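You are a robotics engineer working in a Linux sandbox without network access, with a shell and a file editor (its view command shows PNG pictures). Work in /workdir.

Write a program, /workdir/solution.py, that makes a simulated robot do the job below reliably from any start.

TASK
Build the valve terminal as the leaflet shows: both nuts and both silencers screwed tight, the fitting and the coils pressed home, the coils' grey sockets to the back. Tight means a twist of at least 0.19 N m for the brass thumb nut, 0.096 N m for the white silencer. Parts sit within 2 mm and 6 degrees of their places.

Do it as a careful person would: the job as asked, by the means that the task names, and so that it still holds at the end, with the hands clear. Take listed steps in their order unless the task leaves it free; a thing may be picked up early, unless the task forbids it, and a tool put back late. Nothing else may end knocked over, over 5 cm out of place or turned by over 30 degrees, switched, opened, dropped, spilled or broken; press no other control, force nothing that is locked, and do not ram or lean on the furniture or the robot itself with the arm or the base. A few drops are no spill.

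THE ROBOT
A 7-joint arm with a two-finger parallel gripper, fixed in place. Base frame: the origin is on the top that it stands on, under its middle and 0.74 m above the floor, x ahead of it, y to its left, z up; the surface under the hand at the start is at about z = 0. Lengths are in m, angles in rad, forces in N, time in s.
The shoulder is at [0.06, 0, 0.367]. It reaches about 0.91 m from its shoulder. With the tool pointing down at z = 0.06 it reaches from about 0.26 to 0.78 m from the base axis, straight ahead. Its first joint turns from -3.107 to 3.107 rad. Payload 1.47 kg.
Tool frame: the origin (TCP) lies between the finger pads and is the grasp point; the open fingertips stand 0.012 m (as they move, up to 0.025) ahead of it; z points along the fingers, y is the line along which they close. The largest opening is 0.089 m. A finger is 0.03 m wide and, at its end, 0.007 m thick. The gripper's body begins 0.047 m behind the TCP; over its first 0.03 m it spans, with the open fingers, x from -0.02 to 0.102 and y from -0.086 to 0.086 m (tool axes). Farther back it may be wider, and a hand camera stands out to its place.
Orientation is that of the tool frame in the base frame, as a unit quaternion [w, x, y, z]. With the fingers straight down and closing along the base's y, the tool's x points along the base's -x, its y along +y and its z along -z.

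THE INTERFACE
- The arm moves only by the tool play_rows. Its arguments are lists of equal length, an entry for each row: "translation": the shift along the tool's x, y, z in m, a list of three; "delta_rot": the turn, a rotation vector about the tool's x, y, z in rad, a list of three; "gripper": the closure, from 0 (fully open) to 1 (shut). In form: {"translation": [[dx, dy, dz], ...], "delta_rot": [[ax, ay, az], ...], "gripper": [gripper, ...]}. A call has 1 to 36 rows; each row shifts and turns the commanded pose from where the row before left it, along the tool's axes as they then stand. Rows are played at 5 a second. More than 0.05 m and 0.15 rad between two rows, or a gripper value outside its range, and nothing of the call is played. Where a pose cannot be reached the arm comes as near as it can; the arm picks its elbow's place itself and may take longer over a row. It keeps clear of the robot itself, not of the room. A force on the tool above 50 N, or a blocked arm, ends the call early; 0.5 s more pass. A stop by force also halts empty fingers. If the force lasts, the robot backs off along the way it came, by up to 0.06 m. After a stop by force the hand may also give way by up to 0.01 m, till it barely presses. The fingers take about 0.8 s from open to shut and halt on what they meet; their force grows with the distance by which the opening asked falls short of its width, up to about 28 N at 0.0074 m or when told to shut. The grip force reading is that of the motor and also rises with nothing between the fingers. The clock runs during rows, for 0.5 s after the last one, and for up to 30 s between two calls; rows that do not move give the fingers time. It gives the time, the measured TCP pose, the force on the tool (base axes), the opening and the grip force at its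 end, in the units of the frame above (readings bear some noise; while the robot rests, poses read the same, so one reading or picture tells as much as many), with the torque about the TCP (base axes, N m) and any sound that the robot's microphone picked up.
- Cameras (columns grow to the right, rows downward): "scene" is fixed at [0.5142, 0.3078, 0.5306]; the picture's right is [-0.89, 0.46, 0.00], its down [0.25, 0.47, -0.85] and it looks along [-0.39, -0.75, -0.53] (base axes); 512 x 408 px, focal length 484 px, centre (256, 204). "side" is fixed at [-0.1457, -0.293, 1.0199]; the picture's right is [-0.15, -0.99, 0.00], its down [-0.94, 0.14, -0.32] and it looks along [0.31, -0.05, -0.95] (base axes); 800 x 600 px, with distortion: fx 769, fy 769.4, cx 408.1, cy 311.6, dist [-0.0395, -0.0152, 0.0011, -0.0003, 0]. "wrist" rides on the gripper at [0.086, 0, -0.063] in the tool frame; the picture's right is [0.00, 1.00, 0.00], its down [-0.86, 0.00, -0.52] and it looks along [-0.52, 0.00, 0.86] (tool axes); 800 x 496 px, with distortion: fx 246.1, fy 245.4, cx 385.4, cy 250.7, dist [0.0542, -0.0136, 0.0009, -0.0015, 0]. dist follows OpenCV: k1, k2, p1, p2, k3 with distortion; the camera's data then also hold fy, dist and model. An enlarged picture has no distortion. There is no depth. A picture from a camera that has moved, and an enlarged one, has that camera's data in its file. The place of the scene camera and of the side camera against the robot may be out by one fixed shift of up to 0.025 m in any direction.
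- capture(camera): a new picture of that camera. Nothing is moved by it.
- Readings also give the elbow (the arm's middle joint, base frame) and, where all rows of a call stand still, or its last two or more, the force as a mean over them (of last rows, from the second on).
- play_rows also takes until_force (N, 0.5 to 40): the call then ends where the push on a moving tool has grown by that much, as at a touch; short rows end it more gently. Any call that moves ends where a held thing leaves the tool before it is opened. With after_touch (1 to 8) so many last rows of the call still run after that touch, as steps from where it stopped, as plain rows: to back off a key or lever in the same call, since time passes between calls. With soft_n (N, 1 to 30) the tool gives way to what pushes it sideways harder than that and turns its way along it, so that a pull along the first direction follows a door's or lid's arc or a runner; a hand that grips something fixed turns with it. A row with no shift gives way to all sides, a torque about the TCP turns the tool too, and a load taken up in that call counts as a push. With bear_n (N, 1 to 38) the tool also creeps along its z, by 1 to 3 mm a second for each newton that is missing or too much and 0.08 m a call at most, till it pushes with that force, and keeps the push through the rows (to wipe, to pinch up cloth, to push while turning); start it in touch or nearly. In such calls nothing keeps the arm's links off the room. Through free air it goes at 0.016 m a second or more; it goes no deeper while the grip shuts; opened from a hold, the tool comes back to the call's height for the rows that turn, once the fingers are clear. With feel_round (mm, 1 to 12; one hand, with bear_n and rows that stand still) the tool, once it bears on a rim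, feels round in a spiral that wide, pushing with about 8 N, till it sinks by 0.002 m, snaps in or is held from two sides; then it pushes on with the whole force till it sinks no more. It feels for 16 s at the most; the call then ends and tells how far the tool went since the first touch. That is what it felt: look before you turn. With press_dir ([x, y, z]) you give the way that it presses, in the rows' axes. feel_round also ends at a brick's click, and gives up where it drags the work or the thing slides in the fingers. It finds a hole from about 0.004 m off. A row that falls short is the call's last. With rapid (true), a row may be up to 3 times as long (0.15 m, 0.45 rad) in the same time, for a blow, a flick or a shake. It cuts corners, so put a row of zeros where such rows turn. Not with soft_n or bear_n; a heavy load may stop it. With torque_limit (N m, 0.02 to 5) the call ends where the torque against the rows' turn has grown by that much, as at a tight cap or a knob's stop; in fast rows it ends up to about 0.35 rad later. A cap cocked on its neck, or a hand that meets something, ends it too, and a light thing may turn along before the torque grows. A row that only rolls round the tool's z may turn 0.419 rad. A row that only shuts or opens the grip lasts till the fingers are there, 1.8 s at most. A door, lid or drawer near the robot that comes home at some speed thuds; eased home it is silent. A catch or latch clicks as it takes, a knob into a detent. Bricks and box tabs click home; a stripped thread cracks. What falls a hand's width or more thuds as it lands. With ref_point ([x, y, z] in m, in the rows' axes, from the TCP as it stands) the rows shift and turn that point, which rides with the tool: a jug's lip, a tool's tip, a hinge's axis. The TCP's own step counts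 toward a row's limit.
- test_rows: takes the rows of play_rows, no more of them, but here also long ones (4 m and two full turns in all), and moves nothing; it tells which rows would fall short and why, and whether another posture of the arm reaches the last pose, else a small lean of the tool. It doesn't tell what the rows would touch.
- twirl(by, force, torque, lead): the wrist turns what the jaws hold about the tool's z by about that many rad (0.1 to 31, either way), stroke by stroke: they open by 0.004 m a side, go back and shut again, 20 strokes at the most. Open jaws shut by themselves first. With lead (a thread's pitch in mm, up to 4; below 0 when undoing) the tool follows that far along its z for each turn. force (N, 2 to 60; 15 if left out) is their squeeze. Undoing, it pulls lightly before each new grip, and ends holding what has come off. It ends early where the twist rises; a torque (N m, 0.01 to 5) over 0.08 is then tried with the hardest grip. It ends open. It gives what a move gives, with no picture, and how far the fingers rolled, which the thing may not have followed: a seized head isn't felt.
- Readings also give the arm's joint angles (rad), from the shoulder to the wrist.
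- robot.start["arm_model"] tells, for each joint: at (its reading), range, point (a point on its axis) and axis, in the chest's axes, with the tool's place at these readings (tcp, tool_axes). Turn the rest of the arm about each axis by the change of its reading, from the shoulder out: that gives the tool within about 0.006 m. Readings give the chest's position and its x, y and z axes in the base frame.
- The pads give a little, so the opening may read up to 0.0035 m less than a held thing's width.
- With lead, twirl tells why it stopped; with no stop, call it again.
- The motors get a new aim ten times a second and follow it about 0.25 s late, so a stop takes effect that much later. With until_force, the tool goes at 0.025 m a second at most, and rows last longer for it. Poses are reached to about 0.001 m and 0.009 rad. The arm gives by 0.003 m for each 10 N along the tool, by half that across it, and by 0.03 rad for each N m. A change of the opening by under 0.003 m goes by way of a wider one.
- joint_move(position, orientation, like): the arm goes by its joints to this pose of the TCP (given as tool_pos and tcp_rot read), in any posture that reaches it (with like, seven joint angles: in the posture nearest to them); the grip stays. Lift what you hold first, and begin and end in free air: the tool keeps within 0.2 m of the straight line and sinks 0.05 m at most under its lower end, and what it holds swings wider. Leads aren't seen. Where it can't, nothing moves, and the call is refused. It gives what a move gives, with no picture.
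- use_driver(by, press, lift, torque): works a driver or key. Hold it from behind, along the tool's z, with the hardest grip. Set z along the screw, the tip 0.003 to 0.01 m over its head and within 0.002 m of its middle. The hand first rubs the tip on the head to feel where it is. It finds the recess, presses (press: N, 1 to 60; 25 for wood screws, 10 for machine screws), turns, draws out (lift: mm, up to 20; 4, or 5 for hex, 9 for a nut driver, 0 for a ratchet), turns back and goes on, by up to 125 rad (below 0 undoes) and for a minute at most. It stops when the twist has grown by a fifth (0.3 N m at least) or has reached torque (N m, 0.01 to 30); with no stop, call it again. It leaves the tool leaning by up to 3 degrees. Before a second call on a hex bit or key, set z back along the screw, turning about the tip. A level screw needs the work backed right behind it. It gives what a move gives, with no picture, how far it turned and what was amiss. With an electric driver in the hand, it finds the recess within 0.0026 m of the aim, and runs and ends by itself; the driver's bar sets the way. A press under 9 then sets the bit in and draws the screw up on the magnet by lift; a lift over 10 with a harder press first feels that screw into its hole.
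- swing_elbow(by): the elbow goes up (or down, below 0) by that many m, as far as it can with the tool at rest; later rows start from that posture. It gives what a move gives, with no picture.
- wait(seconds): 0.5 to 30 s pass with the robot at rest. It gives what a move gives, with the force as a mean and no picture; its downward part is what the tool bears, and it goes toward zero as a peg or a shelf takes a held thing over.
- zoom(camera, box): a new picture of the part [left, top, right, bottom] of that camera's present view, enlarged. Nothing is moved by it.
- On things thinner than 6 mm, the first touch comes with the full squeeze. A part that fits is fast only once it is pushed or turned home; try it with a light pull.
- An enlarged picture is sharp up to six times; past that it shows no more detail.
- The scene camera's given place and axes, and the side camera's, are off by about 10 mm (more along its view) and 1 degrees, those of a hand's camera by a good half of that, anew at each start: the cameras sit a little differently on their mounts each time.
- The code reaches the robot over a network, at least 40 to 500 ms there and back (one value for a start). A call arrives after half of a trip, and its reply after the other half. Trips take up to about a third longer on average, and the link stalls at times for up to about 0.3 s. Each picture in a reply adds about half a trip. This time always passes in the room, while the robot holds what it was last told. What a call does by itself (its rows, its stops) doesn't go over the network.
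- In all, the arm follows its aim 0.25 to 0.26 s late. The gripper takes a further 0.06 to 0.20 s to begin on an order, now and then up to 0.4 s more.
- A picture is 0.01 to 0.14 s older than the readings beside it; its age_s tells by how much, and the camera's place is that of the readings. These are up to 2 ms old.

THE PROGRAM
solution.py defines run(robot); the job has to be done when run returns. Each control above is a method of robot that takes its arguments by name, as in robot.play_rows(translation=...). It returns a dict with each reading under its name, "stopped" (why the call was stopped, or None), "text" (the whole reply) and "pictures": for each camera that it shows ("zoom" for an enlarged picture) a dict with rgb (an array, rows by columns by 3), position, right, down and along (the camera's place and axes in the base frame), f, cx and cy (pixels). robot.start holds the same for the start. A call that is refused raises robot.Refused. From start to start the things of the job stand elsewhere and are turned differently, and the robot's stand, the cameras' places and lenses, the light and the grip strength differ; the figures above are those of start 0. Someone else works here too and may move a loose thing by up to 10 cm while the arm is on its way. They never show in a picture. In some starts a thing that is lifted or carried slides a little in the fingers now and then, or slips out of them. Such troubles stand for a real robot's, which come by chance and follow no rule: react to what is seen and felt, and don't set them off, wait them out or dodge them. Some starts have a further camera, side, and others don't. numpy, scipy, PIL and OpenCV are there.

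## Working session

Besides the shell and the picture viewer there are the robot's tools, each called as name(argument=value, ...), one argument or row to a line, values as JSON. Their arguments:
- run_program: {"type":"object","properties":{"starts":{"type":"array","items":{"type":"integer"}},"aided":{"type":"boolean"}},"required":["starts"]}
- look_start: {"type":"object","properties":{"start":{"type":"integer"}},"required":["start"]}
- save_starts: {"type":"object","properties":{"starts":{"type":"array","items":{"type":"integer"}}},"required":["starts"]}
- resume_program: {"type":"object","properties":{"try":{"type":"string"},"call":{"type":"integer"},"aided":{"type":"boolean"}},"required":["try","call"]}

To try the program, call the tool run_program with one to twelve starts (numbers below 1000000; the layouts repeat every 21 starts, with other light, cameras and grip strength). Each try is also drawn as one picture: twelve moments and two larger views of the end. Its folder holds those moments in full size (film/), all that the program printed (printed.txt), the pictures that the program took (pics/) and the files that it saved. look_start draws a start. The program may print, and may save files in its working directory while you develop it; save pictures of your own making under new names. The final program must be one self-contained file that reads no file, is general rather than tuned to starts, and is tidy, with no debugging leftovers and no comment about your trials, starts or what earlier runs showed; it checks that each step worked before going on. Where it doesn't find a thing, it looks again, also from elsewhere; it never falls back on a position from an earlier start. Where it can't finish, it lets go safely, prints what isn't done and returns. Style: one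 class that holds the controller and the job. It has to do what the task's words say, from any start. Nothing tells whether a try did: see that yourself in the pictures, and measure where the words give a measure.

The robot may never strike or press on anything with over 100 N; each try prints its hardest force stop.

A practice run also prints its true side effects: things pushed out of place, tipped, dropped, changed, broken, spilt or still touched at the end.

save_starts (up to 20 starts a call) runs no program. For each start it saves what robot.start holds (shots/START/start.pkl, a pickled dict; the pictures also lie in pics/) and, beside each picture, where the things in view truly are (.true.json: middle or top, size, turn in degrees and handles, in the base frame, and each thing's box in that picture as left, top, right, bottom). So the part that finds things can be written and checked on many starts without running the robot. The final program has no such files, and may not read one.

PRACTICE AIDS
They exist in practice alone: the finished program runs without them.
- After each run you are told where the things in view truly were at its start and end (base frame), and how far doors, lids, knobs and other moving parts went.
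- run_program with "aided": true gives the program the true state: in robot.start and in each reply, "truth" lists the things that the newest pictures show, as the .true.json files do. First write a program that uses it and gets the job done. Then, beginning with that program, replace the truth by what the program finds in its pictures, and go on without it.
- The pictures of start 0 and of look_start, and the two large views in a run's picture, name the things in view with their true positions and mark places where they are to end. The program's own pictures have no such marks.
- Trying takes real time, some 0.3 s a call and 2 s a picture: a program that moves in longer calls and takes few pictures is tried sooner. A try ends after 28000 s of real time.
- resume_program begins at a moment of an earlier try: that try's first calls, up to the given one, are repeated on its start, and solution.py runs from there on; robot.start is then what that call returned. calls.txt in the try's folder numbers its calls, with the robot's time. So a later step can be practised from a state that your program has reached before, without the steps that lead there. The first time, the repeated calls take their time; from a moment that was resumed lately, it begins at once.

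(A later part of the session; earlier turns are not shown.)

```bash
cd /workdir; cat dev/src/40_job.py
```

```text
FULL_OPENING = 88.7
CRUISE = 345


class ValveTerminalJob:
    """Controls the arm and does the job. A step that fails raises RuntimeError and is then tried anew."""

    def __init__(self, robot):
        self.robot = robot
        self.reading = robot.start
        self.bias = np.zeros(6)
        self.aim = self.tool()
        self.opening = FULL_OPENING
        model, chest = robot.start['arm_model'], np.array(robot.start['chest position'])
        self.joint_zero, self.joint_range = np.array(model['at']), np.array(model['range'])
        self.joint_points, self.joint_axes = (model['point'] + chest) * 1000, unit(np.array(model['axis']))
        self.tool_zero = frame((model['tcp'] + chest) * 1000, turn_of(np.array(model['tool_axes']).T))
        self.lens = robot.start['pictures']['wrist']
        self.mount = inv(self.aim) @ self.camera_of(self.lens)
        self.mount_error = np.eye(4)
        self.stand = body(STAND, np.eye(4))
        self.manifold = self.chart = self.grey = self.table = None
        self.clutter = np.ones(CHART_SIZE[::-1], bool)
        self.loose, self.mounted, self.held = [], [], None
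        self.last_seen, self.hunches, self.failed_grasps = {}, [], []

    # Readings and kinematics

    def call(self, control, **arguments):
        self.reading = {**self.reading, 'stopped': None, **getattr(self.robot, control)(**arguments)}
        self.note('>', control, self.tool()[:3, 3], self.reading['ft_force'], self.gap(), self.reading['stopped'], [l for l in self.reading['text'].split('\n') if 'heard' in l], brief='heard' not in self.reading['text'])
        return self.reading

    def tool(self):
        """The tool's pose as read, corrected by how the camera last saw itself."""
        turn = Rotation.from_quat(np.roll(self.reading['tcp_rot'], -1)).as_rotvec()
        position = np.array(self.reading['tool_pos']) * 1000
        return nudged(frame(position, turn), self.bias, position)

    def joints(self):
        return np.array(self.reading['joint angles'])

    def gap(self):
        return self.reading['finger_gap'] * 1000

    def forward(self, joints):
        """The tool's pose, and a point and the axis of each joint."""
        chain, points, axes = np.eye(4), [], []
        for point, axis, angle in zip(self.joint_points, self.joint_axes, joints - self.joint_zero):
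            points.append(moved(chain, point))
            axes.append(chain[:3, :3] @ axis)
            link = frame(turn=axis * angle)
            link[:3, 3] = point - link[:3, :3] @ point
            chain = chain @ link
        return chain @ self.tool_zero, np.array(points), np.array(axes)

    def posture(self, pose, like=None, margin=.08):
        """Joint angles for a pose, near the given ones or with the elbow upright; None if it is out of reach."""
        azimuth = azimuth_of(pose[:3, 3])
        joints = np.array([azimuth, .2, 0, 1.9, 0, 1, wrap(azimuth - yaw_of(pose))]) if like is None else like
        low, high = self.joint_range.T + [[margin], [-margin]]
        for _ in range(25):
            now, points, axes = self.forward(joints)
            error = np.r_[(pose[:3, 3] - now[:3, 3]) / 1000, turn_of(pose @ inv(now))]
            if norm(error) < 2e-4:
                return joints if low[6] <= joints[6] <= high[6] else None
            slopes = np.r_[np.cross(axes, now[:3, 3] - points).T / 1000, axes.T] * (1, 1, 0, 1, 1, 1, 1)
            step = slopes.T @ np.linalg.solve(slopes @ slopes.T + 1e-4 * np.eye(6), error)
            joints = joints + step * min(1, .4 / np.abs(step).max())
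            joints = np.r_[np.clip(joints, low, high)[:6], wrap(joints[6])]
        return None

    # Moves

    def play(self, shifts, turns, **options):
        closure = float(np.clip(1 - self.opening / FULL_OPENING, 0, 1))
        return self.call('play_rows', translation=shifts, delta_rot=turns, gripper=[closure] * len(shifts), **options)

    def stay(self, rows, **options):
        return self.play([[0, 0, 0]] * rows, [[0, 0, 0]] * rows, **options)

    def open_to(self, opening):
        self.opening = min(opening, FULL_OPENING)
        self.stay(3)

    def glide(self, place, step=40, **options):
        """Takes the tool to a place in a straight line; tells whether it got there without a stop."""
        shift = place - self.aim[:3, 3]
        count = int(np.clip(np.ceil(norm(shift) / step), 1, 36))
        row = self.aim[:3, :3].T @ shift / count / 1000
        stopped = self.play([row.tolist()] * count, [[0, 0, 0]] * count, **options)['stopped']
        if stopped:
            shift = unit(shift) * (unit(shift) @ (self.tool() - self.aim)[:3, 3])
        self.aim = frame(shift) @ self.aim
        self.check_hold()
        return not stopped

    def rise(self, by, **options):
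        return self.glide(self.aim[:3, 3] + by * UP, **options)

    def jump(self, pose, joints):
        """Goes by the joints; tells whether it got there."""
        asked = nudged(pose, -self.bias, pose[:3, 3])
        orientation = np.roll(Rotation.from_matrix(asked[:3, :3]).as_quat(), 1)
        try:
            reply = self.call('joint_move', position=(asked[:3, 3] / 1000).tolist(),
                              orientation=orientation.tolist(), like=joints.tolist())
        except self.robot.Refused as refusal:
            self.note('refused', pose[:3, 3], joints, str(refusal)[:150])
            return False
        self.aim = self.tool() if reply['stopped'] else pose
        self.check_hold()
        if reply['stopped']:
            raise RuntimeError('the arm was stopped on its way')
        return True

    def settle(self, pose, within=.3):
        """Goes to a pose close by, and aims past it for as long as the joints stick short of it."""
        aim = pose
        for _ in range(5):
            if not self.jump(aim, self.joints()):
                raise RuntimeError('a pose was out of reach')
            miss = np.r_[(pose - self.tool())[:3, 3], turn_of(pose @ inv(self.tool()))]
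            self.note('miss', miss[:3], miss[3:] * 1e3, brief=True)
            if norm(miss * (1, 1, .3, 20, 20, 50)) < within:
                break
            aim = nudged(aim, .8 * miss * (np.abs(miss) > (.1, .1, .2, .002, .002, .002)), aim[:3, 3])

    def check_hold(self):
        if self.held and self.gap() < self.held.gap - 4:
            name, self.held = self.held.name, None
            self.last_seen[name] = self.tool()[:2, 3]
            raise RuntimeError(f'the {name} slipped out of the fingers')

    # Room for the arm

    def relief(self, *but):
        """The heights over the chart, as a function of the margin by which everything is widened.

        What the camera could not name counts as 60 mm high, and as a leaflet's slope toward the back.
        The chart's rim is taken for a wall.
        """
        clutter = cv2.morphologyEx(np.uint8(self.clutter), cv2.MORPH_OPEN, disc(3))
        heights = clutter * np.float32(60)
        back = np.s_[CHART_ORIGIN[1] + 150:]
        depth = np.cumsum(clutter[back], axis=0, dtype=np.float32)
        heights[back] = np.clip(10 + 2.1 * depth, 60, 272) * (clutter[back] | (depth > 70))
        heights[CHART_ORIGIN[1] + 450:] = heights[:, CHART_ORIGIN[0] + 585:] = 2000
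        for thing in self.things(*but):
            for solid in thing.solids:
                corners = moved(self.chart @ thing.pose, solid.corners)
                outline = cv2.convexHull(np.round(corners[:, :2]).astype(np.int32))
                left, top, width, height = cv2.boundingRect(outline)
                patch = heights[max(top, 0):max(top + height, 0), max(left, 0):max(left + width, 0)]
                if patch.size:
                    drawn = cv2.fillConvexPoly(np.zeros_like(patch), outline - np.maximum((left, top), 0),
                                               float(corners[:, 2].max() + 1.5))
                    np.maximum(patch, drawn, out=patch)
        return lru_cache(maxsize=None)(
            lambda margin: cv2.dilate(heights, disc(margin) if margin < 5 else np.ones((2 * margin + 1,) * 2)))

    def depth_in(self, heights, points):
        """How far the deepest of these points lies under the relief."""
        columns, rows = np.clip(moved(self.chart, points)[:, :2] + .5, 0, np.array(CHART_SIZE) - 1).astype(int).T
        return (heights[rows, columns] - points[:, 2]).max()

    def arm_points(self, joints):
        """The tool's pose, and points on the underside of the forearm and the wrist."""
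        pose, points, _ = self.forward(joints)
        spine = np.r_[np.linspace(points[3], points[5], 9)[2:], np.linspace(points[6], moved(pose, (0, 0, -190)), 3)]
        ball = unit(lattice((-1, 0, 1), (-1, 0, 1), (-1, 0))) * 52
        points = (spine[:, None] + ball).reshape(-1, 3)
        return pose, points[norm(points[:, :2] - SHOULDER, axis=1) > 95]

    def shortfall(self, relief, joints, gap):
        """How much higher the arm, the hand and what it holds would have to be to pass over everything."""
        pose, arm = self.arm_points(joints)
        carried = [finger_points(round(gap))[::5], PALM_POINTS]
        if self.held:
            carried.append(moved(self.held.grip, skin(self.held.solids, 10)))
        return self.depth_in(relief(15), np.r_[arm, moved(pose, np.concatenate(carried))]) + 14

    def reachable(self, relief, pose, gap):
        """Whether the arm can come straight down to this pose."""
        flange = moved(pose, (0, 0, -150))
        if norm(flange[:2] - SHOULDER) < 165 + 12 * abs(wrap(yaw_of(pose) - azimuth_of(flange))):
            return False
        joints = self.posture(pose)
        if joints is None or self.depth_in(relief(15), self.arm_points(joints)[1]) > 0:
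            return False
        for height in (90, 145, 200, 330):
            joints = self.posture(raised(pose, max(0, height - pose[2, 3])), joints)
            if joints is None or (height >= 200 and self.shortfall(relief, joints, gap) < 0):
                return joints is not None
        return False

    def route(self, relief, pose, swing):
        """The lowest clear way to above a pose: the rise at the start and the joints to pass, or None.

        With swing, the way leads round the shoulder at that radius.
        """
        height = min(self.aim[2, 3], pose[2, 3])
        while height < 480:
            start, goal = (raised(end, max(0, height - end[2, 3])) for end in (self.aim, pose))
            stops = [self.posture(start, self.joints(), -.05), self.posture(goal, margin=.04)]
            if any(joints is None for joints in stops):
                return None
            if swing:
                stops[1:1] = [self.posture(hand_frame((*from_shoulder(swing, joints[0]), max(height, 200)), joints[0]))
                              for joints in stops]
                if any(joints is None for joints in stops):
                    return None
            legs = [np.linspace(one, other, 2 + int(np.abs((other - one) * (30, 30, 10, 20, 8, 8, 5)).max()))
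                    for one, other in zip(stops, stops[1:])]
            need = max(self.shortfall(relief, joints, self.gap()) for joints in np.concatenate(legs))
            if need < 0:
                passes = [np.linspace(one, other, 2 + int(abs(other[0] - one[0])))[1:]
                          for one, other in zip(stops, stops[1:])]
                return start[2, 3] - self.aim[2, 3], np.concatenate(passes), goal
            height += need + 4
        return None

    def travel(self, pose):
        """Goes up and across to above a pose, as low as is clear; tells whether it got there."""
        relief = self.relief()
        for swing in (0, 300, 215):
            route = self.route(relief, pose, swing)
            if route:
                rise, passes, goal = route
                if rise > .5 and not self.rise(rise):
                    raise RuntimeError('the hand could not rise')
                return (all(self.jump(self.forward(joints)[0], joints) for joints in passes[:-1])
                        and self.jump(goal, passes[-1]))
        self.note('no route', pose[:3, 3])
        return False

    def lower_to(self, pose):
        if self.aim[2, 3] > pose[2, 3] + 1 and not self.glide(pose[:3, 3], step=4, until_force=6):
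            raise RuntimeError('the hand met something on its way down')

    # Looking

    @staticmethod
    def camera_of(picture):
        axes = np.array([picture['right'], picture['down'], picture['along']]).T
        return frame(np.array(picture['position']) * 1000, turn_of(axes))

    def look(self, point, width):
        """An enlarged wrist picture about that many mm wide around the point."""
        local = moved(inv(self.tool() @ self.mount @ self.mount_error), point)
        lens, size = self.lens, np.array(self.lens['rgb'].shape[1::-1])
        matrix = np.array([[lens['f'], 0, lens['cx']], [0, lens.get('fy', lens['f']), lens['cy']], [0, 0, 1]])
        middle = cv2.projectPoints(local[None], np.zeros(3), np.zeros(3), matrix,
                                   np.array(lens.get('dist', np.zeros(5)), float))[0].ravel()
        half = size * np.clip(lens['f'] * width / max(local[2], 1) / size[0], 1 / 6, .9) / 2
        middle = np.clip(middle, half + 1, size - half - 1)
        picture = self.call('zoom', camera='wrist', box=np.r_[middle - half, middle + half].tolist())['pictures']['zoom']
        given, read = self.camera_of(picture), self.tool()
        hand = given @ inv(self.mount)
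        if self.manifold:
            self.bias += np.r_[(hand - read)[:3, 3], turn_of(hand @ inv(read))]
            self.aim = hand @ inv(read) @ self.aim
        return Record(rgb=picture['rgb'], focal=picture['f'], centre=np.array([picture['cx'], picture['cy']]),
                      smooth=np.log(cv2.GaussianBlur(picture['rgb'].astype(np.float32), (0, 0), 1) + 20),
                      given=given, pose=given @ self.mount_error, hand=hand, read=read,
                      fingers=body(finger_solids(round(self.gap())), hand))

    def camera_over(self, spot, height, turn):
        return hand_frame((*spot, height), azimuth_of(spot) + turn, .26) @ frame(-self.mount[:3, 3])

    def overlook(self, spot, width, lowest, first_turn=0):
        """A picture of a spot on the table from as straight above, and as near to the given height, as is clear."""
        relief, refusals = self.relief(), 0
        toward = unit(self.manifold.pose[:2, 3] - spot)
        for pull, height, turn in product((0, 40, 80, 130, 200), np.arange(lowest, 440, 50),
                                          first_turn + np.array([0, 1.2, -1.2, 2.3, -2.3])):
            pose = self.camera_over(spot + pull * toward, height, turn)
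            joints = self.posture(pose) if norm(pose[:2, 3] - SHOULDER) > 215 else None
            if joints is not None and self.shortfall(relief, joints, self.gap()) < 0:
                if self.travel(pose):
                    self.lower_to(pose)
                    return self.look(np.r_[spot, 10], width)
                refusals += 1
                if refusals > 3:
                    break
        return None

    def locate_manifold(self):
        """Looks for the manifold from well above everything, first near and straight ahead."""
        self.rise(max(0, CRUISE + 40 - self.aim[2, 3]))
        for radius, azimuth in product((420, 330, 540), (-.3, .35, -.95, 0, -.6, .8, -1.4)):
            spot = from_shoulder(radius, azimuth)
            view = self.glance(spot, 520)
            rough = find_manifold(view) if view else None
            if rough is not None and self.calibrate(rough):
                return
        raise RuntimeError('the manifold was not found')

    def glance(self, spot, width):
        pose = self.camera_over(spot, CRUISE + 90, 0)
        joints = self.posture(pose)
        return self.look(np.r_[spot, 0], width) if joints is not None and self.jump(pose, joints) else None

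    def calibrate(self, rough):
        """Views the manifold from all round, which gives its pose, its grey and the camera's true mount."""
        view = self.glance(rough[:2, 3], 400)
        rough = find_manifold(view) if view else None
        if rough is None:
            return False
        table = np.median(hues(view.rgb[::8, ::8]).reshape(-1, 3), 0)
        sightings = []
        for turn, place in ((-2.5, (-50, 0, 190)), (-1.25, (50, -15, 135)), (0, (0, 15, 200)),
                            (1.25, (-50, -15, 135)), (2.5, (50, 0, 150))):
            place = moved(level(*rough[:2, 3], 0, yaw_of(rough)), place)
            pose = hand_frame(place, azimuth_of(place) + turn) @ frame((-25, 0, 0))
            joints = self.posture(pose)
            if joints is None or not self.jump(pose, joints):
                continue
            view = self.look(moved(rough, (0, 0, DECK)), 330)
            seen = find_manifold(view)
            if seen is not None:
                seen, support = fit(body(MANIFOLD, seen), [view], [], (5, 5, 5, .02, .02, .03))
                self.note('cal', turn, seen[:3, 3], support, view=view, pose=seen)
                deck = project(view, moved(seen, lattice(np.arange(-110, 110, 4), np.arange(-28, 28, 4), [DECK])))
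                sightings.append(Record(pose=seen, edges=trace(view, body(MANIFOLD, seen), [], .6),
                                        grey=np.median(hues(sample(view.rgb, deck[None]))[0], 0)))
        sightings = max(([one for one in sightings if norm(turn_of(inv(one.pose) @ other.pose)) < .2]
                         for other in sightings), key=len, default=[])
        if len(sightings) >= 3:
            first = sightings[0].pose
            mount_error, pose, scatter = adjust_mount(sightings, level(*first[:2, 3], 0, yaw_of(first)))
            self.note('mount', mount_error[:3, 3], turn_of(mount_error) * 1e3, pose[:2, 3], yaw_of(pose), scatter)
            if scatter < .4:
                self.mount = given_mount([one.edges.view for one in sightings])
                self.note('given', self.mount[:3, 3], turn_of(self.mount) * 1e3)
                self.mount_error, self.manifold = mount_error, body(MANIFOLD + MANIFOLD_TRIM, pose)
                self.chart = level(*CHART_ORIGIN) @ inv(pose)
                self.grey, self.table = np.median([one.grey for one in sightings], 0), table
                return True
        self.rise(CRUISE - self.aim[2, 3])
        return False
```

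```bash
cd /workdir; cat dev/src/50_world.py
```

```text
    # What is where

    def parts(self, name):
        return [part for part in self.loose + self.mounted if part.name == name]

    def missing(self, name):
        return KINDS[name].count - len(self.parts(name)) - bool(self.held and self.held.name == name)

    def things(self, *but):
        return [thing for thing in [self.manifold, self.stand] + self.loose + self.mounted
                if not any(thing is other for other in but)]

    def forget(self, part):
        self.loose = [other for other in self.loose if other is not part]
        self.last_seen[part.name] = part.pose[:2, 3]

    def survey(self):
        """Looks over the whole table, and then closer wherever a missing part might be."""
        spots = [(-375, -140), (-375, 140), (-125, 140), (-125, -140), (125, -140), (125, 140), (375, 140), (375, -140)]
        views = [self.overlook(moved(self.manifold.pose, (*spot, 0))[:2], 660, CRUISE + 60) for spot in spots]
        self.hunches, visited = [], []
        self.take_in([view for view in views if view], sure=1.4)
        while len(visited) < 12 and any(map(self.missing, PARTS)):
            spots = [part.pose[:2, 3] for _, part in sorted(self.hunches, key=lambda hunch: -hunch[0])
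                     if self.missing(part.name) and self.has_room(part)] + self.unexplained()
            spots = [spot for spot in spots if all(norm(spot - other) > 50 for other in visited)]
            if not spots:
                break
            visited.append(spots[0])
            self.look_over(spots[0], 300, 220)

    def look_over(self, spot, width, height, turn=0, thorough=False):
        view = self.overlook(spot, width, height, turn)
        if view:
            self.take_in([view], thorough=thorough)

    def unexplained(self):
        """The small patches on the table that belong to nothing known."""
        clutter = cv2.morphologyEx(np.uint8(self.clutter), cv2.MORPH_OPEN, disc(2))
        _, _, sizes, middles = cv2.connectedComponentsWithStats(clutter)
        return [moved(inv(self.chart), (*middle, 0))[:2] for middle, area in zip(middles, sizes[:, 4])
                if 40 < area < 12000 and (np.abs(middle - CHART_ORIGIN) < (560, 330)).all()]

    def take_in(self, views, sure=1.2, thorough=False):
        """Brings the list of loose parts and the chart of the table up to date with these views."""
        plans = [plan_view(view, self.chart, self.grey, self.table) for view in views]
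        for plan in plans:
            self.note('view', view=plan.source)
            explain(plan, self.things(), [])
        for part in self.loose:
            if plans and not self.still_there(part, plans):
                self.forget(part)
        self.search(plans, FURNITURE, 1)
        self.search(plans, PARTS, max(sure, 1.3))
        self.search(plans, PARTS, sure, tumbled=True)
        if thorough:
            self.search(plans, PARTS, sure, tumbled=True, on_top=True)
        free, shown = np.zeros((2, *self.clutter.shape), bool)
        for plan in plans:
            explain(plan, self.things(), [])
            shown[plan.window] |= plan.valid & ~plan.known
            free[plan.window] |= (plan.ground > .3) & ~plan.known
            self.clutter[plan.window][plan.known & plan.valid] = False
        self.clutter[shown] = ~free[shown]

    def still_there(self, part, plans):
        corners = moved(part.pose, corners_of(part.solids))
        plan = min(plans, key=lambda plan: obliqueness(plan, corners))
        if obliqueness(plan, corners) > .8 or covered(corners, plan.pose[:3, 3], self.things(part)).mean() > .3:
            return True
        score, part.pose = likeness(plan, part, 4)
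        self.note('still', part.name, score) if score < .6 else None
        return score > .5

    def floor_at(self, spot):
        """The height of what a part would lie on at this spot."""
        floors = [(self.manifold, DECK)] + [(part, corners_of(part.solids)[:, 2].max())
                                            for part in self.parts('rest') + self.parts('holder')]
        for thing, top in floors:
            if (np.abs(moved(inv(thing.pose), spot))[:2] < thing.solids[0].corners.max(0)[:2]).all():
                return top
        return 0

    def search(self, plans, names, least, tumbled=False, on_top=False):
        """Looks for those parts that are missing, on the table or else on and against the manifold."""
        names, guesses = [name for name in names if self.missing(name)], []
        for plan in plans if names else []:
            explain(plan, self.things(), self.things(self.manifold) if on_top else self.things())
            for name in names:
                colour, size, mark, reach = KINDS[name].mark
                pixels = seeds(plan, colour, size)
                if on_top:
                    spots = lattice(np.arange(-135, 136, 30), (-45, -15, 15, 45), [DECK + 10])
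                    pixels, reach = project(plan, moved(self.manifold.pose, spots)), max(reach, 16)
                for pixel in pixels:
                    spot = onto_plane(plan, [pixel], mark[2])[0]
                    settled = any(merit > 1.4 and norm((moved(part.pose, mark) - spot)[:2]) < reach
                                  for merit, part in guesses if part.name == name)
                    if not settled and obliqueness(plan, spot + lattice((-15, 15), (-15, 15), [0])) < .85:
                        guesses += self.guess(plan, name, pixel, self.floor_at(spot), tumbled, reach)
        for merit, part in sorted(guesses, key=lambda guess: -guess[0]):
            if self.missing(part.name) and self.has_room(part):
                if merit > least:
                    self.loose.append(part)
                    self.note('found', part.name, merit, part.pose[:3, 3], part.pose[2, 2])
                elif merit > .9 and part.name in PARTS:
                    self.hunches.append((merit, part))

    def has_room(self, part):
        """Whether a part could lie there without being inside something else."""
        middle = moved(inv(self.manifold.pose) @ part.pose, middle_of(part.solids))
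        return not (any((solid.normals @ middle < solid.levels + (6 if solid.colour == 'blue' else 0)).all()
                        for solid in self.manifold.solids)
                    or any(overlap(part, other) for other in self.loose + self.mounted
                           if (other.name in FURNITURE) == (part.name in FURNITURE)))

    def guess(self, plan, name, pixel, floor, tumbled, reach):
        """Each way that a part could lie at this pixel, with its merit by colours and edges."""
        kind, guesses = KINDS[name], []
        for tumble in (UPRIGHT, *kind.tumbles) if tumbled else [UPRIGHT]:
            score, pose = match(plan, name, pixel, floor, tumble, reach)
            if score > .48 and obliqueness(plan, moved(pose, corners_of(kind.solids))) < 1:
                pose, support = fit(body(kind.solids, pose), [plan.source], self.things(), freedom_of(name, pose))
                self.note('guess', name, tumble, pose[:3, 3], score, support)
                guesses.append((score + support - .1 * any(tumble), Record(name=name, solids=kind.solids, pose=pose)))
        return guesses

    def find(self, name):
        """A loose part of this sort, freshly seen from above, and that view."""
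        places = self.places_to_look(name)
        for _ in range(30):
            known = [part for part in self.loose if part.name == name]
            if known:
                part = min(known, key=self.distance_from_manifold)
                view = self.inspect(part)
                if view:
                    return part, view
            else:
                place = next(places, None)
                if place is None:
                    break
                self.look_over(*place, thorough=True)
        raise LookupError(f'no {name} was found')

    def places_to_look(self, name):
        """Where a part was last, what is unexplained, and after a new survey these and the manifold from two sides."""
        for turn in (0, 1.6):
            if name in self.last_seen:
                yield self.last_seen[name], 400, 300, turn
            start = self.last_seen.get(name, self.manifold.pose[:2, 3])
            for spot in sorted(self.unexplained(), key=lambda spot: norm(spot - start))[:6]:
                yield spot, 300, 220, turn
            for x in (-80, 80):
                yield moved(self.manifold.pose, (x, 0, 0))[:2], 320, 240, turn
            if not turn:
                self.survey()
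                yield self.manifold.pose[:2, 3], 500, 350, -1.6

    def distance_from_manifold(self, part):
        return norm(np.maximum(np.abs(moved(inv(self.manifold.pose), part.pose[:3, 3]))[:2] - (140, 34), 0))

    def inspect(self, part):
        """Looks at a part from close above and refines its pose; forgets it if it is not what lies there."""
        view = self.overlook(moved(part.pose, middle_of(part.solids))[:2], 290, 200)
        if view is None:
            raise RuntimeError(f'the {part.name} could not be viewed')
        self.take_in([view])
        if any(part is other for other in self.loose):
            part.pose, support = fit(part, [view], self.things(part), freedom_of(part.name, part.pose, 1))
            self.note('inspect', part.name, part.pose[:3, 3], support)
            if support > .35:
                return view
            self.forget(part)
            self.take_in([view], thorough=True)
        return None
```

```bash
cd /workdir; cat dev/src/60_work.py; cat dev/dbg.py dev/t_all.py dev/u.py dev/ed.py mk.sh
```

```text
    # Planning

    def hand_fits(self, fingers_relief, palm_relief, hand, width, room, margin):
        """Whether the hand has room at this pose, both open and shut on a part."""
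        return (self.depth_in(palm_relief(6), moved(hand, PALM_POINTS)) < -3
                and all(self.depth_in(fingers_relief(margin), moved(hand, finger_points(round(gap)))) < -.4
                        for gap in (width + 2 * room, width)))

    def seating(self, relief, name, at, grip, width):
        """The best seat pose for a part held like this and the room that the fingers have to open there, or None."""
        kind, options = KINDS[name], []
        for yaw in np.arange(0, 2 * np.pi - .01, kind.period or np.pi / 8):
            seat = level(*at, kind.seated, yaw)
            hand = raised(self.manifold.pose @ seat @ inv(grip), 3.5)
            twist = abs(wrap(yaw_of(hand) - azimuth_of(hand[:3, 3])))
            options += [(cost + twist, seat, hand, room, margin) for cost, room, margin in LEEWAYS]
        for _, seat, hand, room, margin in sorted(options, key=lambda option: option[0]):
            if self.hand_fits(relief, relief, hand, width, room, margin) and self.reachable(relief, hand, width):
                return seat, room
        return None

    def plan(self, part, at, *ignored):
        """The best grasp of a part, or None. A direct one can take it to its seat, the others to a free spot."""
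        kind, around, whole = KINDS[part.name], self.relief(part, *ignored), self.relief(*ignored)
        if at and not any(self.seating(around, part.name, at, inv(grasp.hand), grasp.hold.width)
                          for _, grasp in grasps(Record(name=part.name, pose=np.eye(4)))
                          if grasp.hand[2, 2] < -.999 and not grasp.side):
            return None
        options, beyond = [], set()
        for cost, grasp in grasps(part):
            plain = grasp.hand[2, 2] * part.pose[2, 2] < -.999 and abs(grasp.side) <= (0 if kind.torque else 6)
            cost += 6 * sum(norm(grasp.hand[:3, :3] - hand[:3, :3]) < .7 and norm(grasp.hand - hand) < 20
                            for hand in self.failed_grasps)
            options += [(cost + extra + 10 * (not direct), grasp, direct, room, margin)
                        for direct in {False, bool(at and plain)} for extra, room, margin in LEEWAYS]
        for cost, grasp, direct, room, margin in sorted(options, key=lambda option: option[0]):
            bearing, width = grasp.hand[:3, :3].tobytes(), grasp.hold.width
            if bearing in beyond or not self.hand_fits(around, whole, grasp.hand, width, room, margin):
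                continue
            grip = gripped(part, grasp.hand, grasp.hold)
            rested = stood_up(part.solids, grip, head_down(part))
            if not direct and (rested[2, 2] > -.5 or sag(rested, round(width)) > (8 if part.name == 'plate' else 0)):
                continue
            if not self.reachable(whole, grasp.hand, width + 2 * room):
                beyond.add(bearing)
            elif not direct or self.seating(around, part.name, at, grip, width):
                self.note('plan', part.name, cost, 'direct' if direct else 'staged', 'pitch', np.degrees(np.arcsin(grasp.hand[2, 0])), 'side', grasp.side, 'room', room, 'width', width)
                return Record(direct=direct, room=room, **vars(grasp))
        return None

    def free_spot(self):
        """The hand's pose for setting what it holds down on open table, within easy reach."""
        relief, held = self.relief(), self.held
        rested = stood_up(held.solids, held.grip, held.head_down)
        rested = raised(rested, max(0, sag(rested, round(held.hold.width))))
        space = cv2.distanceTransform(np.uint8(relief(1) == 0), cv2.DIST_L2, 3)
        size, options = np.ptp(corners_of(held.solids), axis=0)[:2].max() / 2, []
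        for x, y in lattice(np.arange(-400, 401, 25), np.arange(-275, 151, 25)):
            spot = moved(self.manifold.pose, (x, y, 0))
            room = space[CHART_ORIGIN[1] + y, CHART_ORIGIN[0] + x] - size
            if room > 15:
                cost = (max(0, abs(norm(spot[:2] - SHOULDER) - 440) - 70) + 2 * max(0, 60 - room)
                        + .15 * np.hypot(x, y) + .15 * norm(spot[:2] - self.aim[:2, 3]))
                options += [(cost + 25 * abs(turn), level(*spot, azimuth_of(spot) + turn) @ rested)
                            for turn in (0, .8, -.8, 1.6, -1.6)]
        for _, hand in sorted(options, key=lambda option: option[0])[:400]:
            width = held.hold.width
            if self.hand_fits(relief, relief, raised(hand, 1.5), width, 7, 3) and self.reachable(relief, hand, width):
                return hand
        raise RuntimeError('there is no free spot on the table')

    # Handling

    def pick(self, part, grasp, overview):
        """Looks again from just above the part, shuts the fingers on it and notes how it sits in them."""
        hold, kind = grasp.hold, KINDS[part.name]
        self.failed_grasps.append(grasp.hand)
        self.open_to(hold.width + 2 * grasp.room)
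        top = moved(part.pose, corners_of(part.solids))[:, 2].max()
        hover = raised(grasp.hand, top + 5 + sag(grasp.hand, round(self.opening)))
        if not self.travel(hover):
            raise RuntimeError(f'the {part.name} could not be reached that way')
        self.lower_to(hover)
        point = moved(part.pose, hold.point)
        view = self.look(moved(part.pose, middle_of(part.solids)), 90 + np.ptp(corners_of(part.solids)))
        pose, support = fit(part, [overview, view], self.things(part), freedom_of(part.name, part.pose, 2))
        self.note('near', part.name, (pose - part.pose)[:3, 3], support, view=view, pose=pose, name=part.name)
        if support < .3:
            raise RuntimeError(f'the {part.name} is not where it was')
        spin = turn_of(pose @ inv(part.pose))[2] if kind.period or pose[2, 2] ** 2 < .9 else 0
        hand = nudged(grasp.hand, np.r_[moved(pose, hold.point) - point, 0, 0, spin], point)
        part.pose = pose
        self.settle(raised(hand, hover[2, 3] - hand[2, 3]), .15 * grasp.room)
        self.lower_to(raised(hand, 1.5))
        self.settle(hand, .45 if kind.torque and grasp.direct else .9)
        grip = gripped(part, self.tool(), hold)
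        self.open_to(0)
        if not -4 < self.gap() - hold.width < 2:
            self.open_to(hold.width + 2 * grasp.room)
            raise RuntimeError(f'the fingers did not shut properly on the {part.name}')
        self.forget(part)
        self.held = Record(name=part.name, solids=part.solids, grip=grip, seen=grip, hold=hold, gap=self.gap(),
                           head_down=head_down(part), support=0)
        self.held.seen, self.held.support = self.see_held(self.look(point, 240))
        self.failed_grasps.pop()

    def see_held(self, view):
        """How the picture shows the part in the fingers, and how well."""
        held, best = self.held, None
        for drop, lean in ((0, 0), (4, 0), (8, 0), (2, .15), (2, -.15), (6, .3), (6, -.3)):
            guess = nudged(held.seen, np.array([0, 0, drop, 0, lean, 0]), moved(held.seen, held.hold.point))
            pose, support = fit(body(held.solids, view.hand @ guess), [view], [], (3, .5, 3, .01, .08, .01),
                                view.hand[:3, :3])
            if best is None or support > best[1] + .03:
                best = inv(view.hand) @ pose, support
            if best[1] > .85 * held.support:
                break
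        self.note('held', held.name, moved(best[0] @ inv(held.seen), moved(held.seen, held.hold.point)) - moved(held.seen, held.hold.point), turn_of(best[0] @ inv(held.seen)) * 57.3, best[1], view=view, pose=view.hand @ best[0], name=held.name)
        return best

    def follow_slip(self, view):
        """Updates the grip if the part has slid in the fingers since it was last seen."""
        held = self.held
        seen, _ = self.see_held(view)
        before, now = (moved(view.hand @ grip, corners_of(held.solids)) for grip in (held.seen, seen))
        sight = unit(now - view.pose[:3, 3])
        self.note('shift', norm(np.cross(now - before, sight), axis=1).max())
        if norm(np.cross(now - before, sight), axis=1).max() > .7:
            self.note('SLIP')
            held.grip, held.seen = seen @ inv(held.seen) @ held.grip, seen

    def release(self, room):
        held, self.held = self.held, None
        self.last_seen[held.name] = self.tool()[:2, 3]
        self.open_to(held.hold.width + 2 * room)

    def set_down(self):
        """Stands what the hand holds on a free spot."""
        held = self.held
        if not self.travel(raised(self.free_spot(), 15)):
            raise RuntimeError('the free spot could not be reached')
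        self.follow_slip(self.look(moved(self.tool() @ held.grip, held.hold.point), 240))
        rested = stood_up(held.solids, held.grip, held.head_down)
        drop = max(0, sag(rested, round(held.hold.width)))
        hand = level(*(self.aim - level(0, 0, 0, yaw_of(self.aim)) @ rested)[:2, 3], drop, yaw_of(self.aim)) @ rested
        self.settle(raised(hand, self.aim[2, 3] - hand[2, 3]), 2)
        self.lower_to(raised(hand, 5))
        self.rise(-9, step=1, until_force=2.5)
        pose = self.tool() @ held.grip
        self.note('set down', held.name, pose[:3, 3], pose[2, 2], drop)
        self.release(7)
        pose = raised(pose, -moved(pose, corners_of(held.solids))[:, 2].min())
        self.loose.append(Record(name=held.name, solids=held.solids, pose=pose))

    def move_aside(self, part):
        view = self.inspect(part)
        grasp = self.plan(part, None) if view else None
        if grasp:
            self.pick(part, grasp, view)
            self.set_down()

    def fetch(self, name, at):
        """Takes a part in a grip that suits its seat, setting it down between and moving others aside if need be."""
        for _ in range(6):
            part, view = self.find(name)
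            others = [other for other in self.loose if other is not part and other.name not in FURNITURE]
            blocker = next((other for other in others if overlap(other, self.manifold)), None)
            grasp = None if blocker else self.plan(part, at)
            if grasp:
                self.pick(part, grasp, view)
                if grasp.direct:
                    return
                self.set_down()
                continue
            near = [other for other in others
                    if norm((other.pose - part.pose)[:2, 3]) < 130 or self.distance_from_manifold(other) < 50]
            blocker = blocker or next((other for other in near if self.plan(part, at, other)), None)
            if blocker is None:
                break
            self.move_aside(blocker)
        raise RuntimeError(f'no way was found to take the {name}')

    def line_up(self, seat):
        """Brings the held part just above its seat, by a picture of both. Gives the seat's pose as seen."""
        held, kind = self.held, KINDS[self.held.name]
        lift = kind.entry - kind.seated
        hover = raised(self.manifold.pose @ seat @ inv(held.grip), lift + 8)
        if norm((self.aim - hover)[:2, 3]) > 8 and not self.travel(hover):
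            raise RuntimeError('the seat could not be reached')
        self.glide(hover[:3, 3], step=4, until_force=6)
        view = self.look(moved(self.manifold.pose @ seat, (0, 0, lift + 8)), 240)
        self.follow_slip(view)
        grip = held.grip
        if grip[2, 2] > -.996 or (kind.torque and (abs(grip[0, 3]) > 1.5 or grip[2, 2] > -.9992)):
            raise RuntimeError(f'the {held.name} has slid askew in the fingers')
        others = self.things(self.manifold) + [body(held.solids, view.hand @ grip)]
        pose, support = fit(self.manifold, [view], others, (1, 1, 1, .001, .001, .003), reaches=(1.8, 1.2, .8, .6))
        self.note('seat', (inv(self.manifold.pose) @ pose @ seat - seat)[:3, 3], turn_of(inv(self.manifold.pose) @ pose) * 1e3, support, view=view, pose=pose, name='manifold')
        seen = (pose if support > .3 else self.manifold.pose) @ seat
        self.settle(raised(seen @ inv(grip), lift + 1.5))
        return seen

    def insert(self, seat):
        """Starts the held part into its seat. Gives the hand's pose for when the part will be home."""
        kind = KINDS[self.held.name]
        for _ in range(3):
            home = self.line_up(seat) @ inv(self.held.grip)
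            rim = home[2, 3] + kind.entry - kind.seated
            self.rise(-7, step=.7, until_force=kind.push)
            self.note('depth', rim - self.tool()[2, 3], (self.tool() - home)[:2, 3])
            if rim - self.tool()[2, 3] < 1.7:
                self.stay(5, bear_n=kind.push + 1, feel_round=3)
                self.aim = self.tool()
                self.check_hold()
                self.note('FELT', rim - self.tool()[2, 3], (self.tool() - home)[:2, 3])
            if rim - self.tool()[2, 3] >= 1.7:
                return home
            self.rise(rim + 8 - self.aim[2, 3])
        raise RuntimeError(f'the {self.held.name} would not go into its seat')

    def push_home(self, home, kind):
        self.glide(self.aim[:3, 3] + UP * (home[2, 3] - 2 - self.aim[2, 3]), step=1.5, until_force=7)
        if kind.snaps:
            self.stay(10, bear_n=20)
            self.aim = self.tool()
        self.note('pushed', self.tool()[2, 3] - home[2, 3], self.reading['ft_force'])

    def screw(self, home, torque):
        """Turns a started part down until the wrist feels the torque at the height where the part is home."""
        reached = 0
        for _ in range(9):
            left = self.tool()[2, 3] - home[2, 3]
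            asked = torque * (1.12 if reached else 1 if left > -.5 else .9)
            reply = self.call('twirl', by=1.2 if reached else float(np.clip(2 * np.pi * left + 7, 3, 31)),
                              lead=1, torque=asked, force=20)
            self.aim, self.opening = self.tool(), self.gap()
            left = self.tool()[2, 3] - home[2, 3]
            self.note('twirl', asked, left, (self.tool() - home)[:2, 3], reply['text'].split('\n')[12:])
            if reached:
                return
            if 'nothing' in reply['text']:
                break
            reached = 'torque asked for' in reply['text'] and left < 2
            self.settle(hand_frame(home[:3, 3] + UP * max(left, -.6), yaw_of(self.aim)), .6)
        raise RuntimeError('the thread did not come tight')

    def seated_error(self, name, seat):
        """Rises and looks at a seat: how far the part is from its place there, or None if it is not there."""
        self.rise(35)
        view = self.look(moved(self.manifold.pose @ seat, middle_of(KINDS[name].solids)), 240)
        part = body(KINDS[name].solids, self.manifold.pose @ seat)
        manifold, _ = fit(self.manifold, [view], self.things(self.manifold) + [part], (1, 1, 1, .001, .001, .003),
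                          reaches=(1.8, 1.2, .8, .6))
        spin = .03 if KINDS[name].period else 1e-4
        pose, support = max((fit(body(part.solids, raised(manifold @ seat, by)), [view], self.things(self.manifold),
                                 (.3, .3, 3, .02, .02, spin)) for by in (0, 3, 7)), key=lambda result: result[1])
        error = inv(manifold @ seat) @ pose
        self.note('VERIFY', name, error[:3, 3], turn_of(error) * 57.3, support, view=view, pose=pose, name=name)
        return norm(error[:3, 3]) if support > .3 else None

    def mount_part(self, name, at):
        kind = KINDS[name]
        self.fetch(name, at)
        seating = self.seating(self.relief(), name, at, self.held.grip, self.held.hold.width)
        if seating is None:
            raise RuntimeError(f'there is no room to put the {name} on')
        seat, room = seating
        home = self.insert(seat)
        if kind.torque:
            self.held = None
            self.screw(home, kind.torque)
        else:
            self.push_home(home, kind)
            self.release(room)
        self.seated_error(name, seat)
        self.mounted.append(Record(name=name, solids=kind.solids, pose=self.manifold.pose @ seat))

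    def build(self):
        self.locate_manifold()
        self.survey()
        for name, at in LEAFLET:
            for _ in range(3):
                try:
                    self.mount_part(name, at)
                    break
                except RuntimeError as trouble:
                    self.note('TROUBLE', trouble)
                    print(f'Trying again: {trouble}.')
                    if self.held:
                        self.set_down()
            else:
                raise LookupError(f'the {name} could not be mounted')
        self.rise(100)


import pickle, time, traceback
np.set_printoptions(precision=2, suppress=True, linewidth=200)
LOG = []
def _note(self, *words, brief=False, **data):
    if words:
        line = f"[{self.reading['clock']:.0f}] " + ' '.join(str(round(float(w), 3) if isinstance(w, (float, np.floating)) else w) for w in words)
        with open('full.txt', 'a') as f: print(line, file=f)
        if not brief and words[0] not in ('guess', 'view'):
            with open('trace.txt', 'a') as f: print(line, file=f)
    if data:
        v = data.get('view')
        if v is not None: data['view'] = Record(**{k: (cv2.imencode('.jpg', x, [1, 97])[1] if k == 'rgb' else x) for k, x in vars(v).items() if k in ('rgb', 'focal', 'centre', 'given', 'pose', 'hand')}, gap=self.gap())
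        LOG.append(dict(data, tag=words, clock=self.reading['clock'], loose=[(p.name, p.pose) for p in self.loose], mounted=[(p.name, p.pose) for p in self.mounted]))
ValveTerminalJob.note = _note
def _save(job):
    pickle.dump(dict(log=LOG, mount_error=job.mount_error, manifold=job.manifold and job.manifold.pose, grey=job.grey, table=job.table, clutter=np.packbits(job.clutter)), open('log.pkl', 'wb'))
def run(robot):
    job = ValveTerminalJob(robot); t=time.time()
    try:
        job.build()
    except Exception:
        print(traceback.format_exc()[-500:])
    finally:
        _save(job); print('real', round(time.time()-t), 'cpu', round(time.process_time()))
import os; os.environ["OMP_NUM_THREADS"]=os.environ["OPENBLAS_NUM_THREADS"]="1"; os.environ["MALLOC_TRIM_THRESHOLD_"]="1000000000"
import sys,glob,pickle,json,time
sys.path.insert(0,'/workdir/dev')
exec(''.join(open(f).read() for f in sorted(glob.glob('/workdir/dev/src/*.py'))))
from v import sheet
np.set_printoptions(precision=2, suppress=True, linewidth=200)
def rundir(run,start=None): return sorted(glob.glob(f'/workdir/runs/{run:03d}_start{"*" if start is None else start}'))
def load(run,start=None):
    d=pickle.load(open((run if isinstance(run,str) else rundir(run,start)[0])+'/log.pkl','rb'))
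    for e in d['log']:
        v=e.get('view')
        if v is not None:
            v.rgb=cv2.imdecode(v.rgb,1); v.fingers=body(finger_solids(round(v.gap)),v.hand)
            v.smooth=np.log(cv2.GaussianBlur(v.rgb.astype(np.float32),(0,0),1)+20)
    return d
def ortho(views,M,xs,ys,z=0):
    G=lattice(ys[::-1],xs,[z])[:,[1,0,2]]; W=moved(M,G); best=np.full(len(G),1e9); out=np.zeros((len(G),3),np.uint8)
    for v in views:
        px=project(v,W); d=norm(W[:,:2]-v.pose[:2,3],axis=1); k=inside(v,px)&(d<best)
        out[k]=sample(v.rgb,px.reshape(len(ys),len(xs),2)).reshape(-1,3)[k]; best[k]=d[k]
    return out.reshape(len(ys),len(xs),3)
def draw(view,things,others=(),gain=1.3,col=(255,0,0)):
    im=np.clip(view.rgb*gain,0,255).astype(np.uint8); eye=view.pose[:3,3]
    for t in things:
        P,_=contour(t,eye,1.); P=P[~covered(P,eye,[t,view.fingers,*others])]
        for u in project(view,P): cv2.circle(im,tuple(np.round(np.clip(u,-9,9999)*4).astype(int)),4,col,-1,shift=2)
    return im
def picview(f,mount_error=np.eye(4)):
    j=json.load(open(f[:-4]+'.json')); rgb=cv2.imread(f)[:,:,::-1].copy(); given=ValveTerminalJob.camera_of(j)
    mount=frame((86,0,-63),turn_of(np.array([[0,1,0],[-0.8559,0,-0.5172],[-0.5172,0,0.8559]]).T))
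    return Record(rgb=rgb,focal=j['f'],centre=np.array([j['cx'],j['cy']]),smooth=np.log(cv2.GaussianBlur(rgb.astype(np.float32),(0,0),1)+20),given=given,pose=given@mount_error,fingers=body(finger_solids(89),given@inv(mount)))
import lay
KIND={'green seal plate':'plate','clamp bar':'bar','black solenoid coil':'coil','brass thumb nut':'nut','white silencer':'silencer','blue supply fitting':'fitting','seal rest':'rest','fitting holder':'holder'}
def true_parts(s):
    out=[]
    for t in lay.truth(s):
        k=KIND.get(t['name'],t['name'])
        if k in KINDS:
            P=level(t['centre'][0]*1e3,t['centre'][1]*1e3,t['foot_top_z'][0]*1e3,np.radians(t['yaw']))
            if k=='coil': P=P@frame((0,-5,0))
            if not any(o.kind==k and norm(o.pose-P)<5 for o in out): out.append(Record(kind=k,name=k,tilt=t.get('tilt'),solids=KINDS[k].solids,pose=P))
    return out

def offline(d,verbose=False):
    j=ValveTerminalJob.__new__(ValveTerminalJob); M=d['manifold']; j.manifold=body(MANIFOLD+MANIFOLD_TRIM,M); j.stand=body(STAND,np.eye(4)); j.loose=[]; j.mounted=[]
    j.chart=level(*CHART_ORIGIN)@inv(M); j.clutter=np.ones(CHART_SIZE[::-1],bool); j.N=[]
    G=lattice(np.arange(-110,110,4.),np.arange(-28,28,4.),[30])
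    j.grey=np.median([np.median(hues(sample(e['view'].rgb,project(e['view'],moved(e['pose'],G))[None]))[0],0) for e in d['log'] if e['tag'][0]=='cal'],0)
    j.V=[e['view'] for e in d['log'] if e['tag'][0]=='scan' and e['view']]
    j.table=np.median(np.concatenate([hues(v.rgb[::8,::8]).reshape(-1,3) for v in j.V]),0)
    j.note=lambda *w,**k:(j.N.append(w),verbose and print(*[round(float(x),2) if isinstance(x,(float,np.floating)) else x for x in w]))
    return j
def grade(j,s):
    T=true_parts(s); out=[]
    for p in j.loose:
        m=moved(p.pose,middle_of(p.solids)); c=[t for t in T if t.name==p.name]
        if not c: continue
        t=min(c,key=lambda t:norm(t.pose[:2,3]-m[:2])); per=KINDS[p.name].period
        e=norm((m-(t.pose[:3,3] if t.tilt else moved(t.pose,middle_of(t.solids))))[:2]); a=abs(np.degrees((yaw_of(p.pose)-yaw_of(t.pose)+per/2)%per-per/2)) if per else 0; tl=np.degrees(np.arccos(np.clip(p.pose[2,2],-1,1)))
        if e>4 or a>4 or tl>5 or t.tilt: out.append(f'{p.name} e{e:.0f} a{a:.0f} tilt{tl:.0f}/{t.tilt}')
    return out+['MISSING '+k for k in KINDS if len(j.parts(k))<KINDS[k].count]
def load(run,start=None):
    d=pickle.load(open((run if isinstance(run,str) else rundir(run,start)[0])+'/log.pkl','rb'))
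    for e in d['log']:
        v=e.get('view')
        if v is not None:
            v.rgb=cv2.imdecode(v.rgb,1); v.fingers=body(finger_solids(round(v.gap)),v.hand)
            v.smooth=np.log(cv2.GaussianBlur(v.rgb.astype(np.float32),(0,0),1)+20)
    return d
def rejob(d,s,e=None,verbose=True):
    """offline job in the state of log entry e"""
    class R: pass
    r=R(); r.start=pickle.load(open(f'/workdir/shots/{s%21 if s%21<20 else 0}/start.pkl','rb')); j=ValveTerminalJob(r); M=d['manifold']
    j.manifold=body(MANIFOLD+MANIFOLD_TRIM,M); j.chart=level(*CHART_ORIGIN)@inv(M); j.grey,j.table=d['grey'],d['table']; j.N=[]
    j.clutter=np.unpackbits(d['clutter'])[:CHART_SIZE[0]*CHART_SIZE[1]].reshape(CHART_SIZE[::-1])>0
    e=e or d['log'][-1]
    j.loose,j.mounted=([Record(name=n,solids=KINDS[n].solids,pose=p) for n,p in e[k]] for k in('loose','mounted'))
    j.note=lambda *w,**k:(j.N.append(w),verbose and w[0]!='view' and print(*[round(float(x),2) if isinstance(x,(float,np.floating)) else x for x in w]))
    return j
def shown(e,crop=None,size=(440,273)):
    v=e['view']; things=[body(MANIFOLD if e.get('name','manifold')=='manifold' else KINDS[e['name']].solids,e['pose'])] if 'pose' in e else [body(KINDS[n].solids,p) for n,p in e['loose']]
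    im=draw(v,things)
    if crop and 'pose' in e:
        c=project(v,moved(e['pose'],middle_of(things[0].solids))); im=cv2.getRectSubPix(im,(crop,crop*size[1]//size[0]),tuple(map(float,c)))
    im=cv2.resize(im,size,interpolation=cv2.INTER_AREA); cv2.putText(im,f"{e['clock']:.0f} {e['tag'][0]} {e.get('name','')}",(4,14),0,.5,(255,255,0),1); return im
def grid(ims,cols=3,out='/workdir/tmp/a.png'):
    ims=list(ims); ims+=[ims[0]*0]*(-len(ims)%cols); cv2.imwrite(out,np.vstack([np.hstack(ims[i:i+cols]) for i in range(0,len(ims),cols)])[:,:,::-1])
import glob
def sub(old,new,count=1):
    hits=[f for f in sorted(glob.glob('/workdir/dev/src/*.py')) if old in open(f).read()]
    n=sum(open(f).read().count(old) for f in hits)
    assert n==count or (count==0 and n), (n,old[:80])
    for f in hits:
        s=open(f).read().replace(old,new); open(f,'w').write(s)
def redef(name,new):
    """replace a whole def (top-level or method)"""
    import re
    for f in sorted(glob.glob('/workdir/dev/src/*.py')):
        s=open(f).read(); m=re.search(r'^( *)def '+name+r'\(',s,re.M)
        if m:
            ind=len(m.group(1)); rest=s[m.end():]
            e=re.search(r'\n\n+ {0,%d}[^\s]'%ind,rest)
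            end=m.end()+(e.start()+1 if e else len(rest))
            open(f,'w').write(s[:m.start()]+new.strip('\n')+'\n'+s[end:] if new.strip() else s[:m.start()]+s[end:].lstrip('\n')); return
    raise KeyError(name)
#!/bin/bash
# usage: mk.sh tailfile
cd /workdir; cat dev/src/*.py > dev/core.py; cat dev/core.py dev/dbg.py dev/$1 > solution.py; python3 -m py_compile solution.py && wc -l dev/core.py
```

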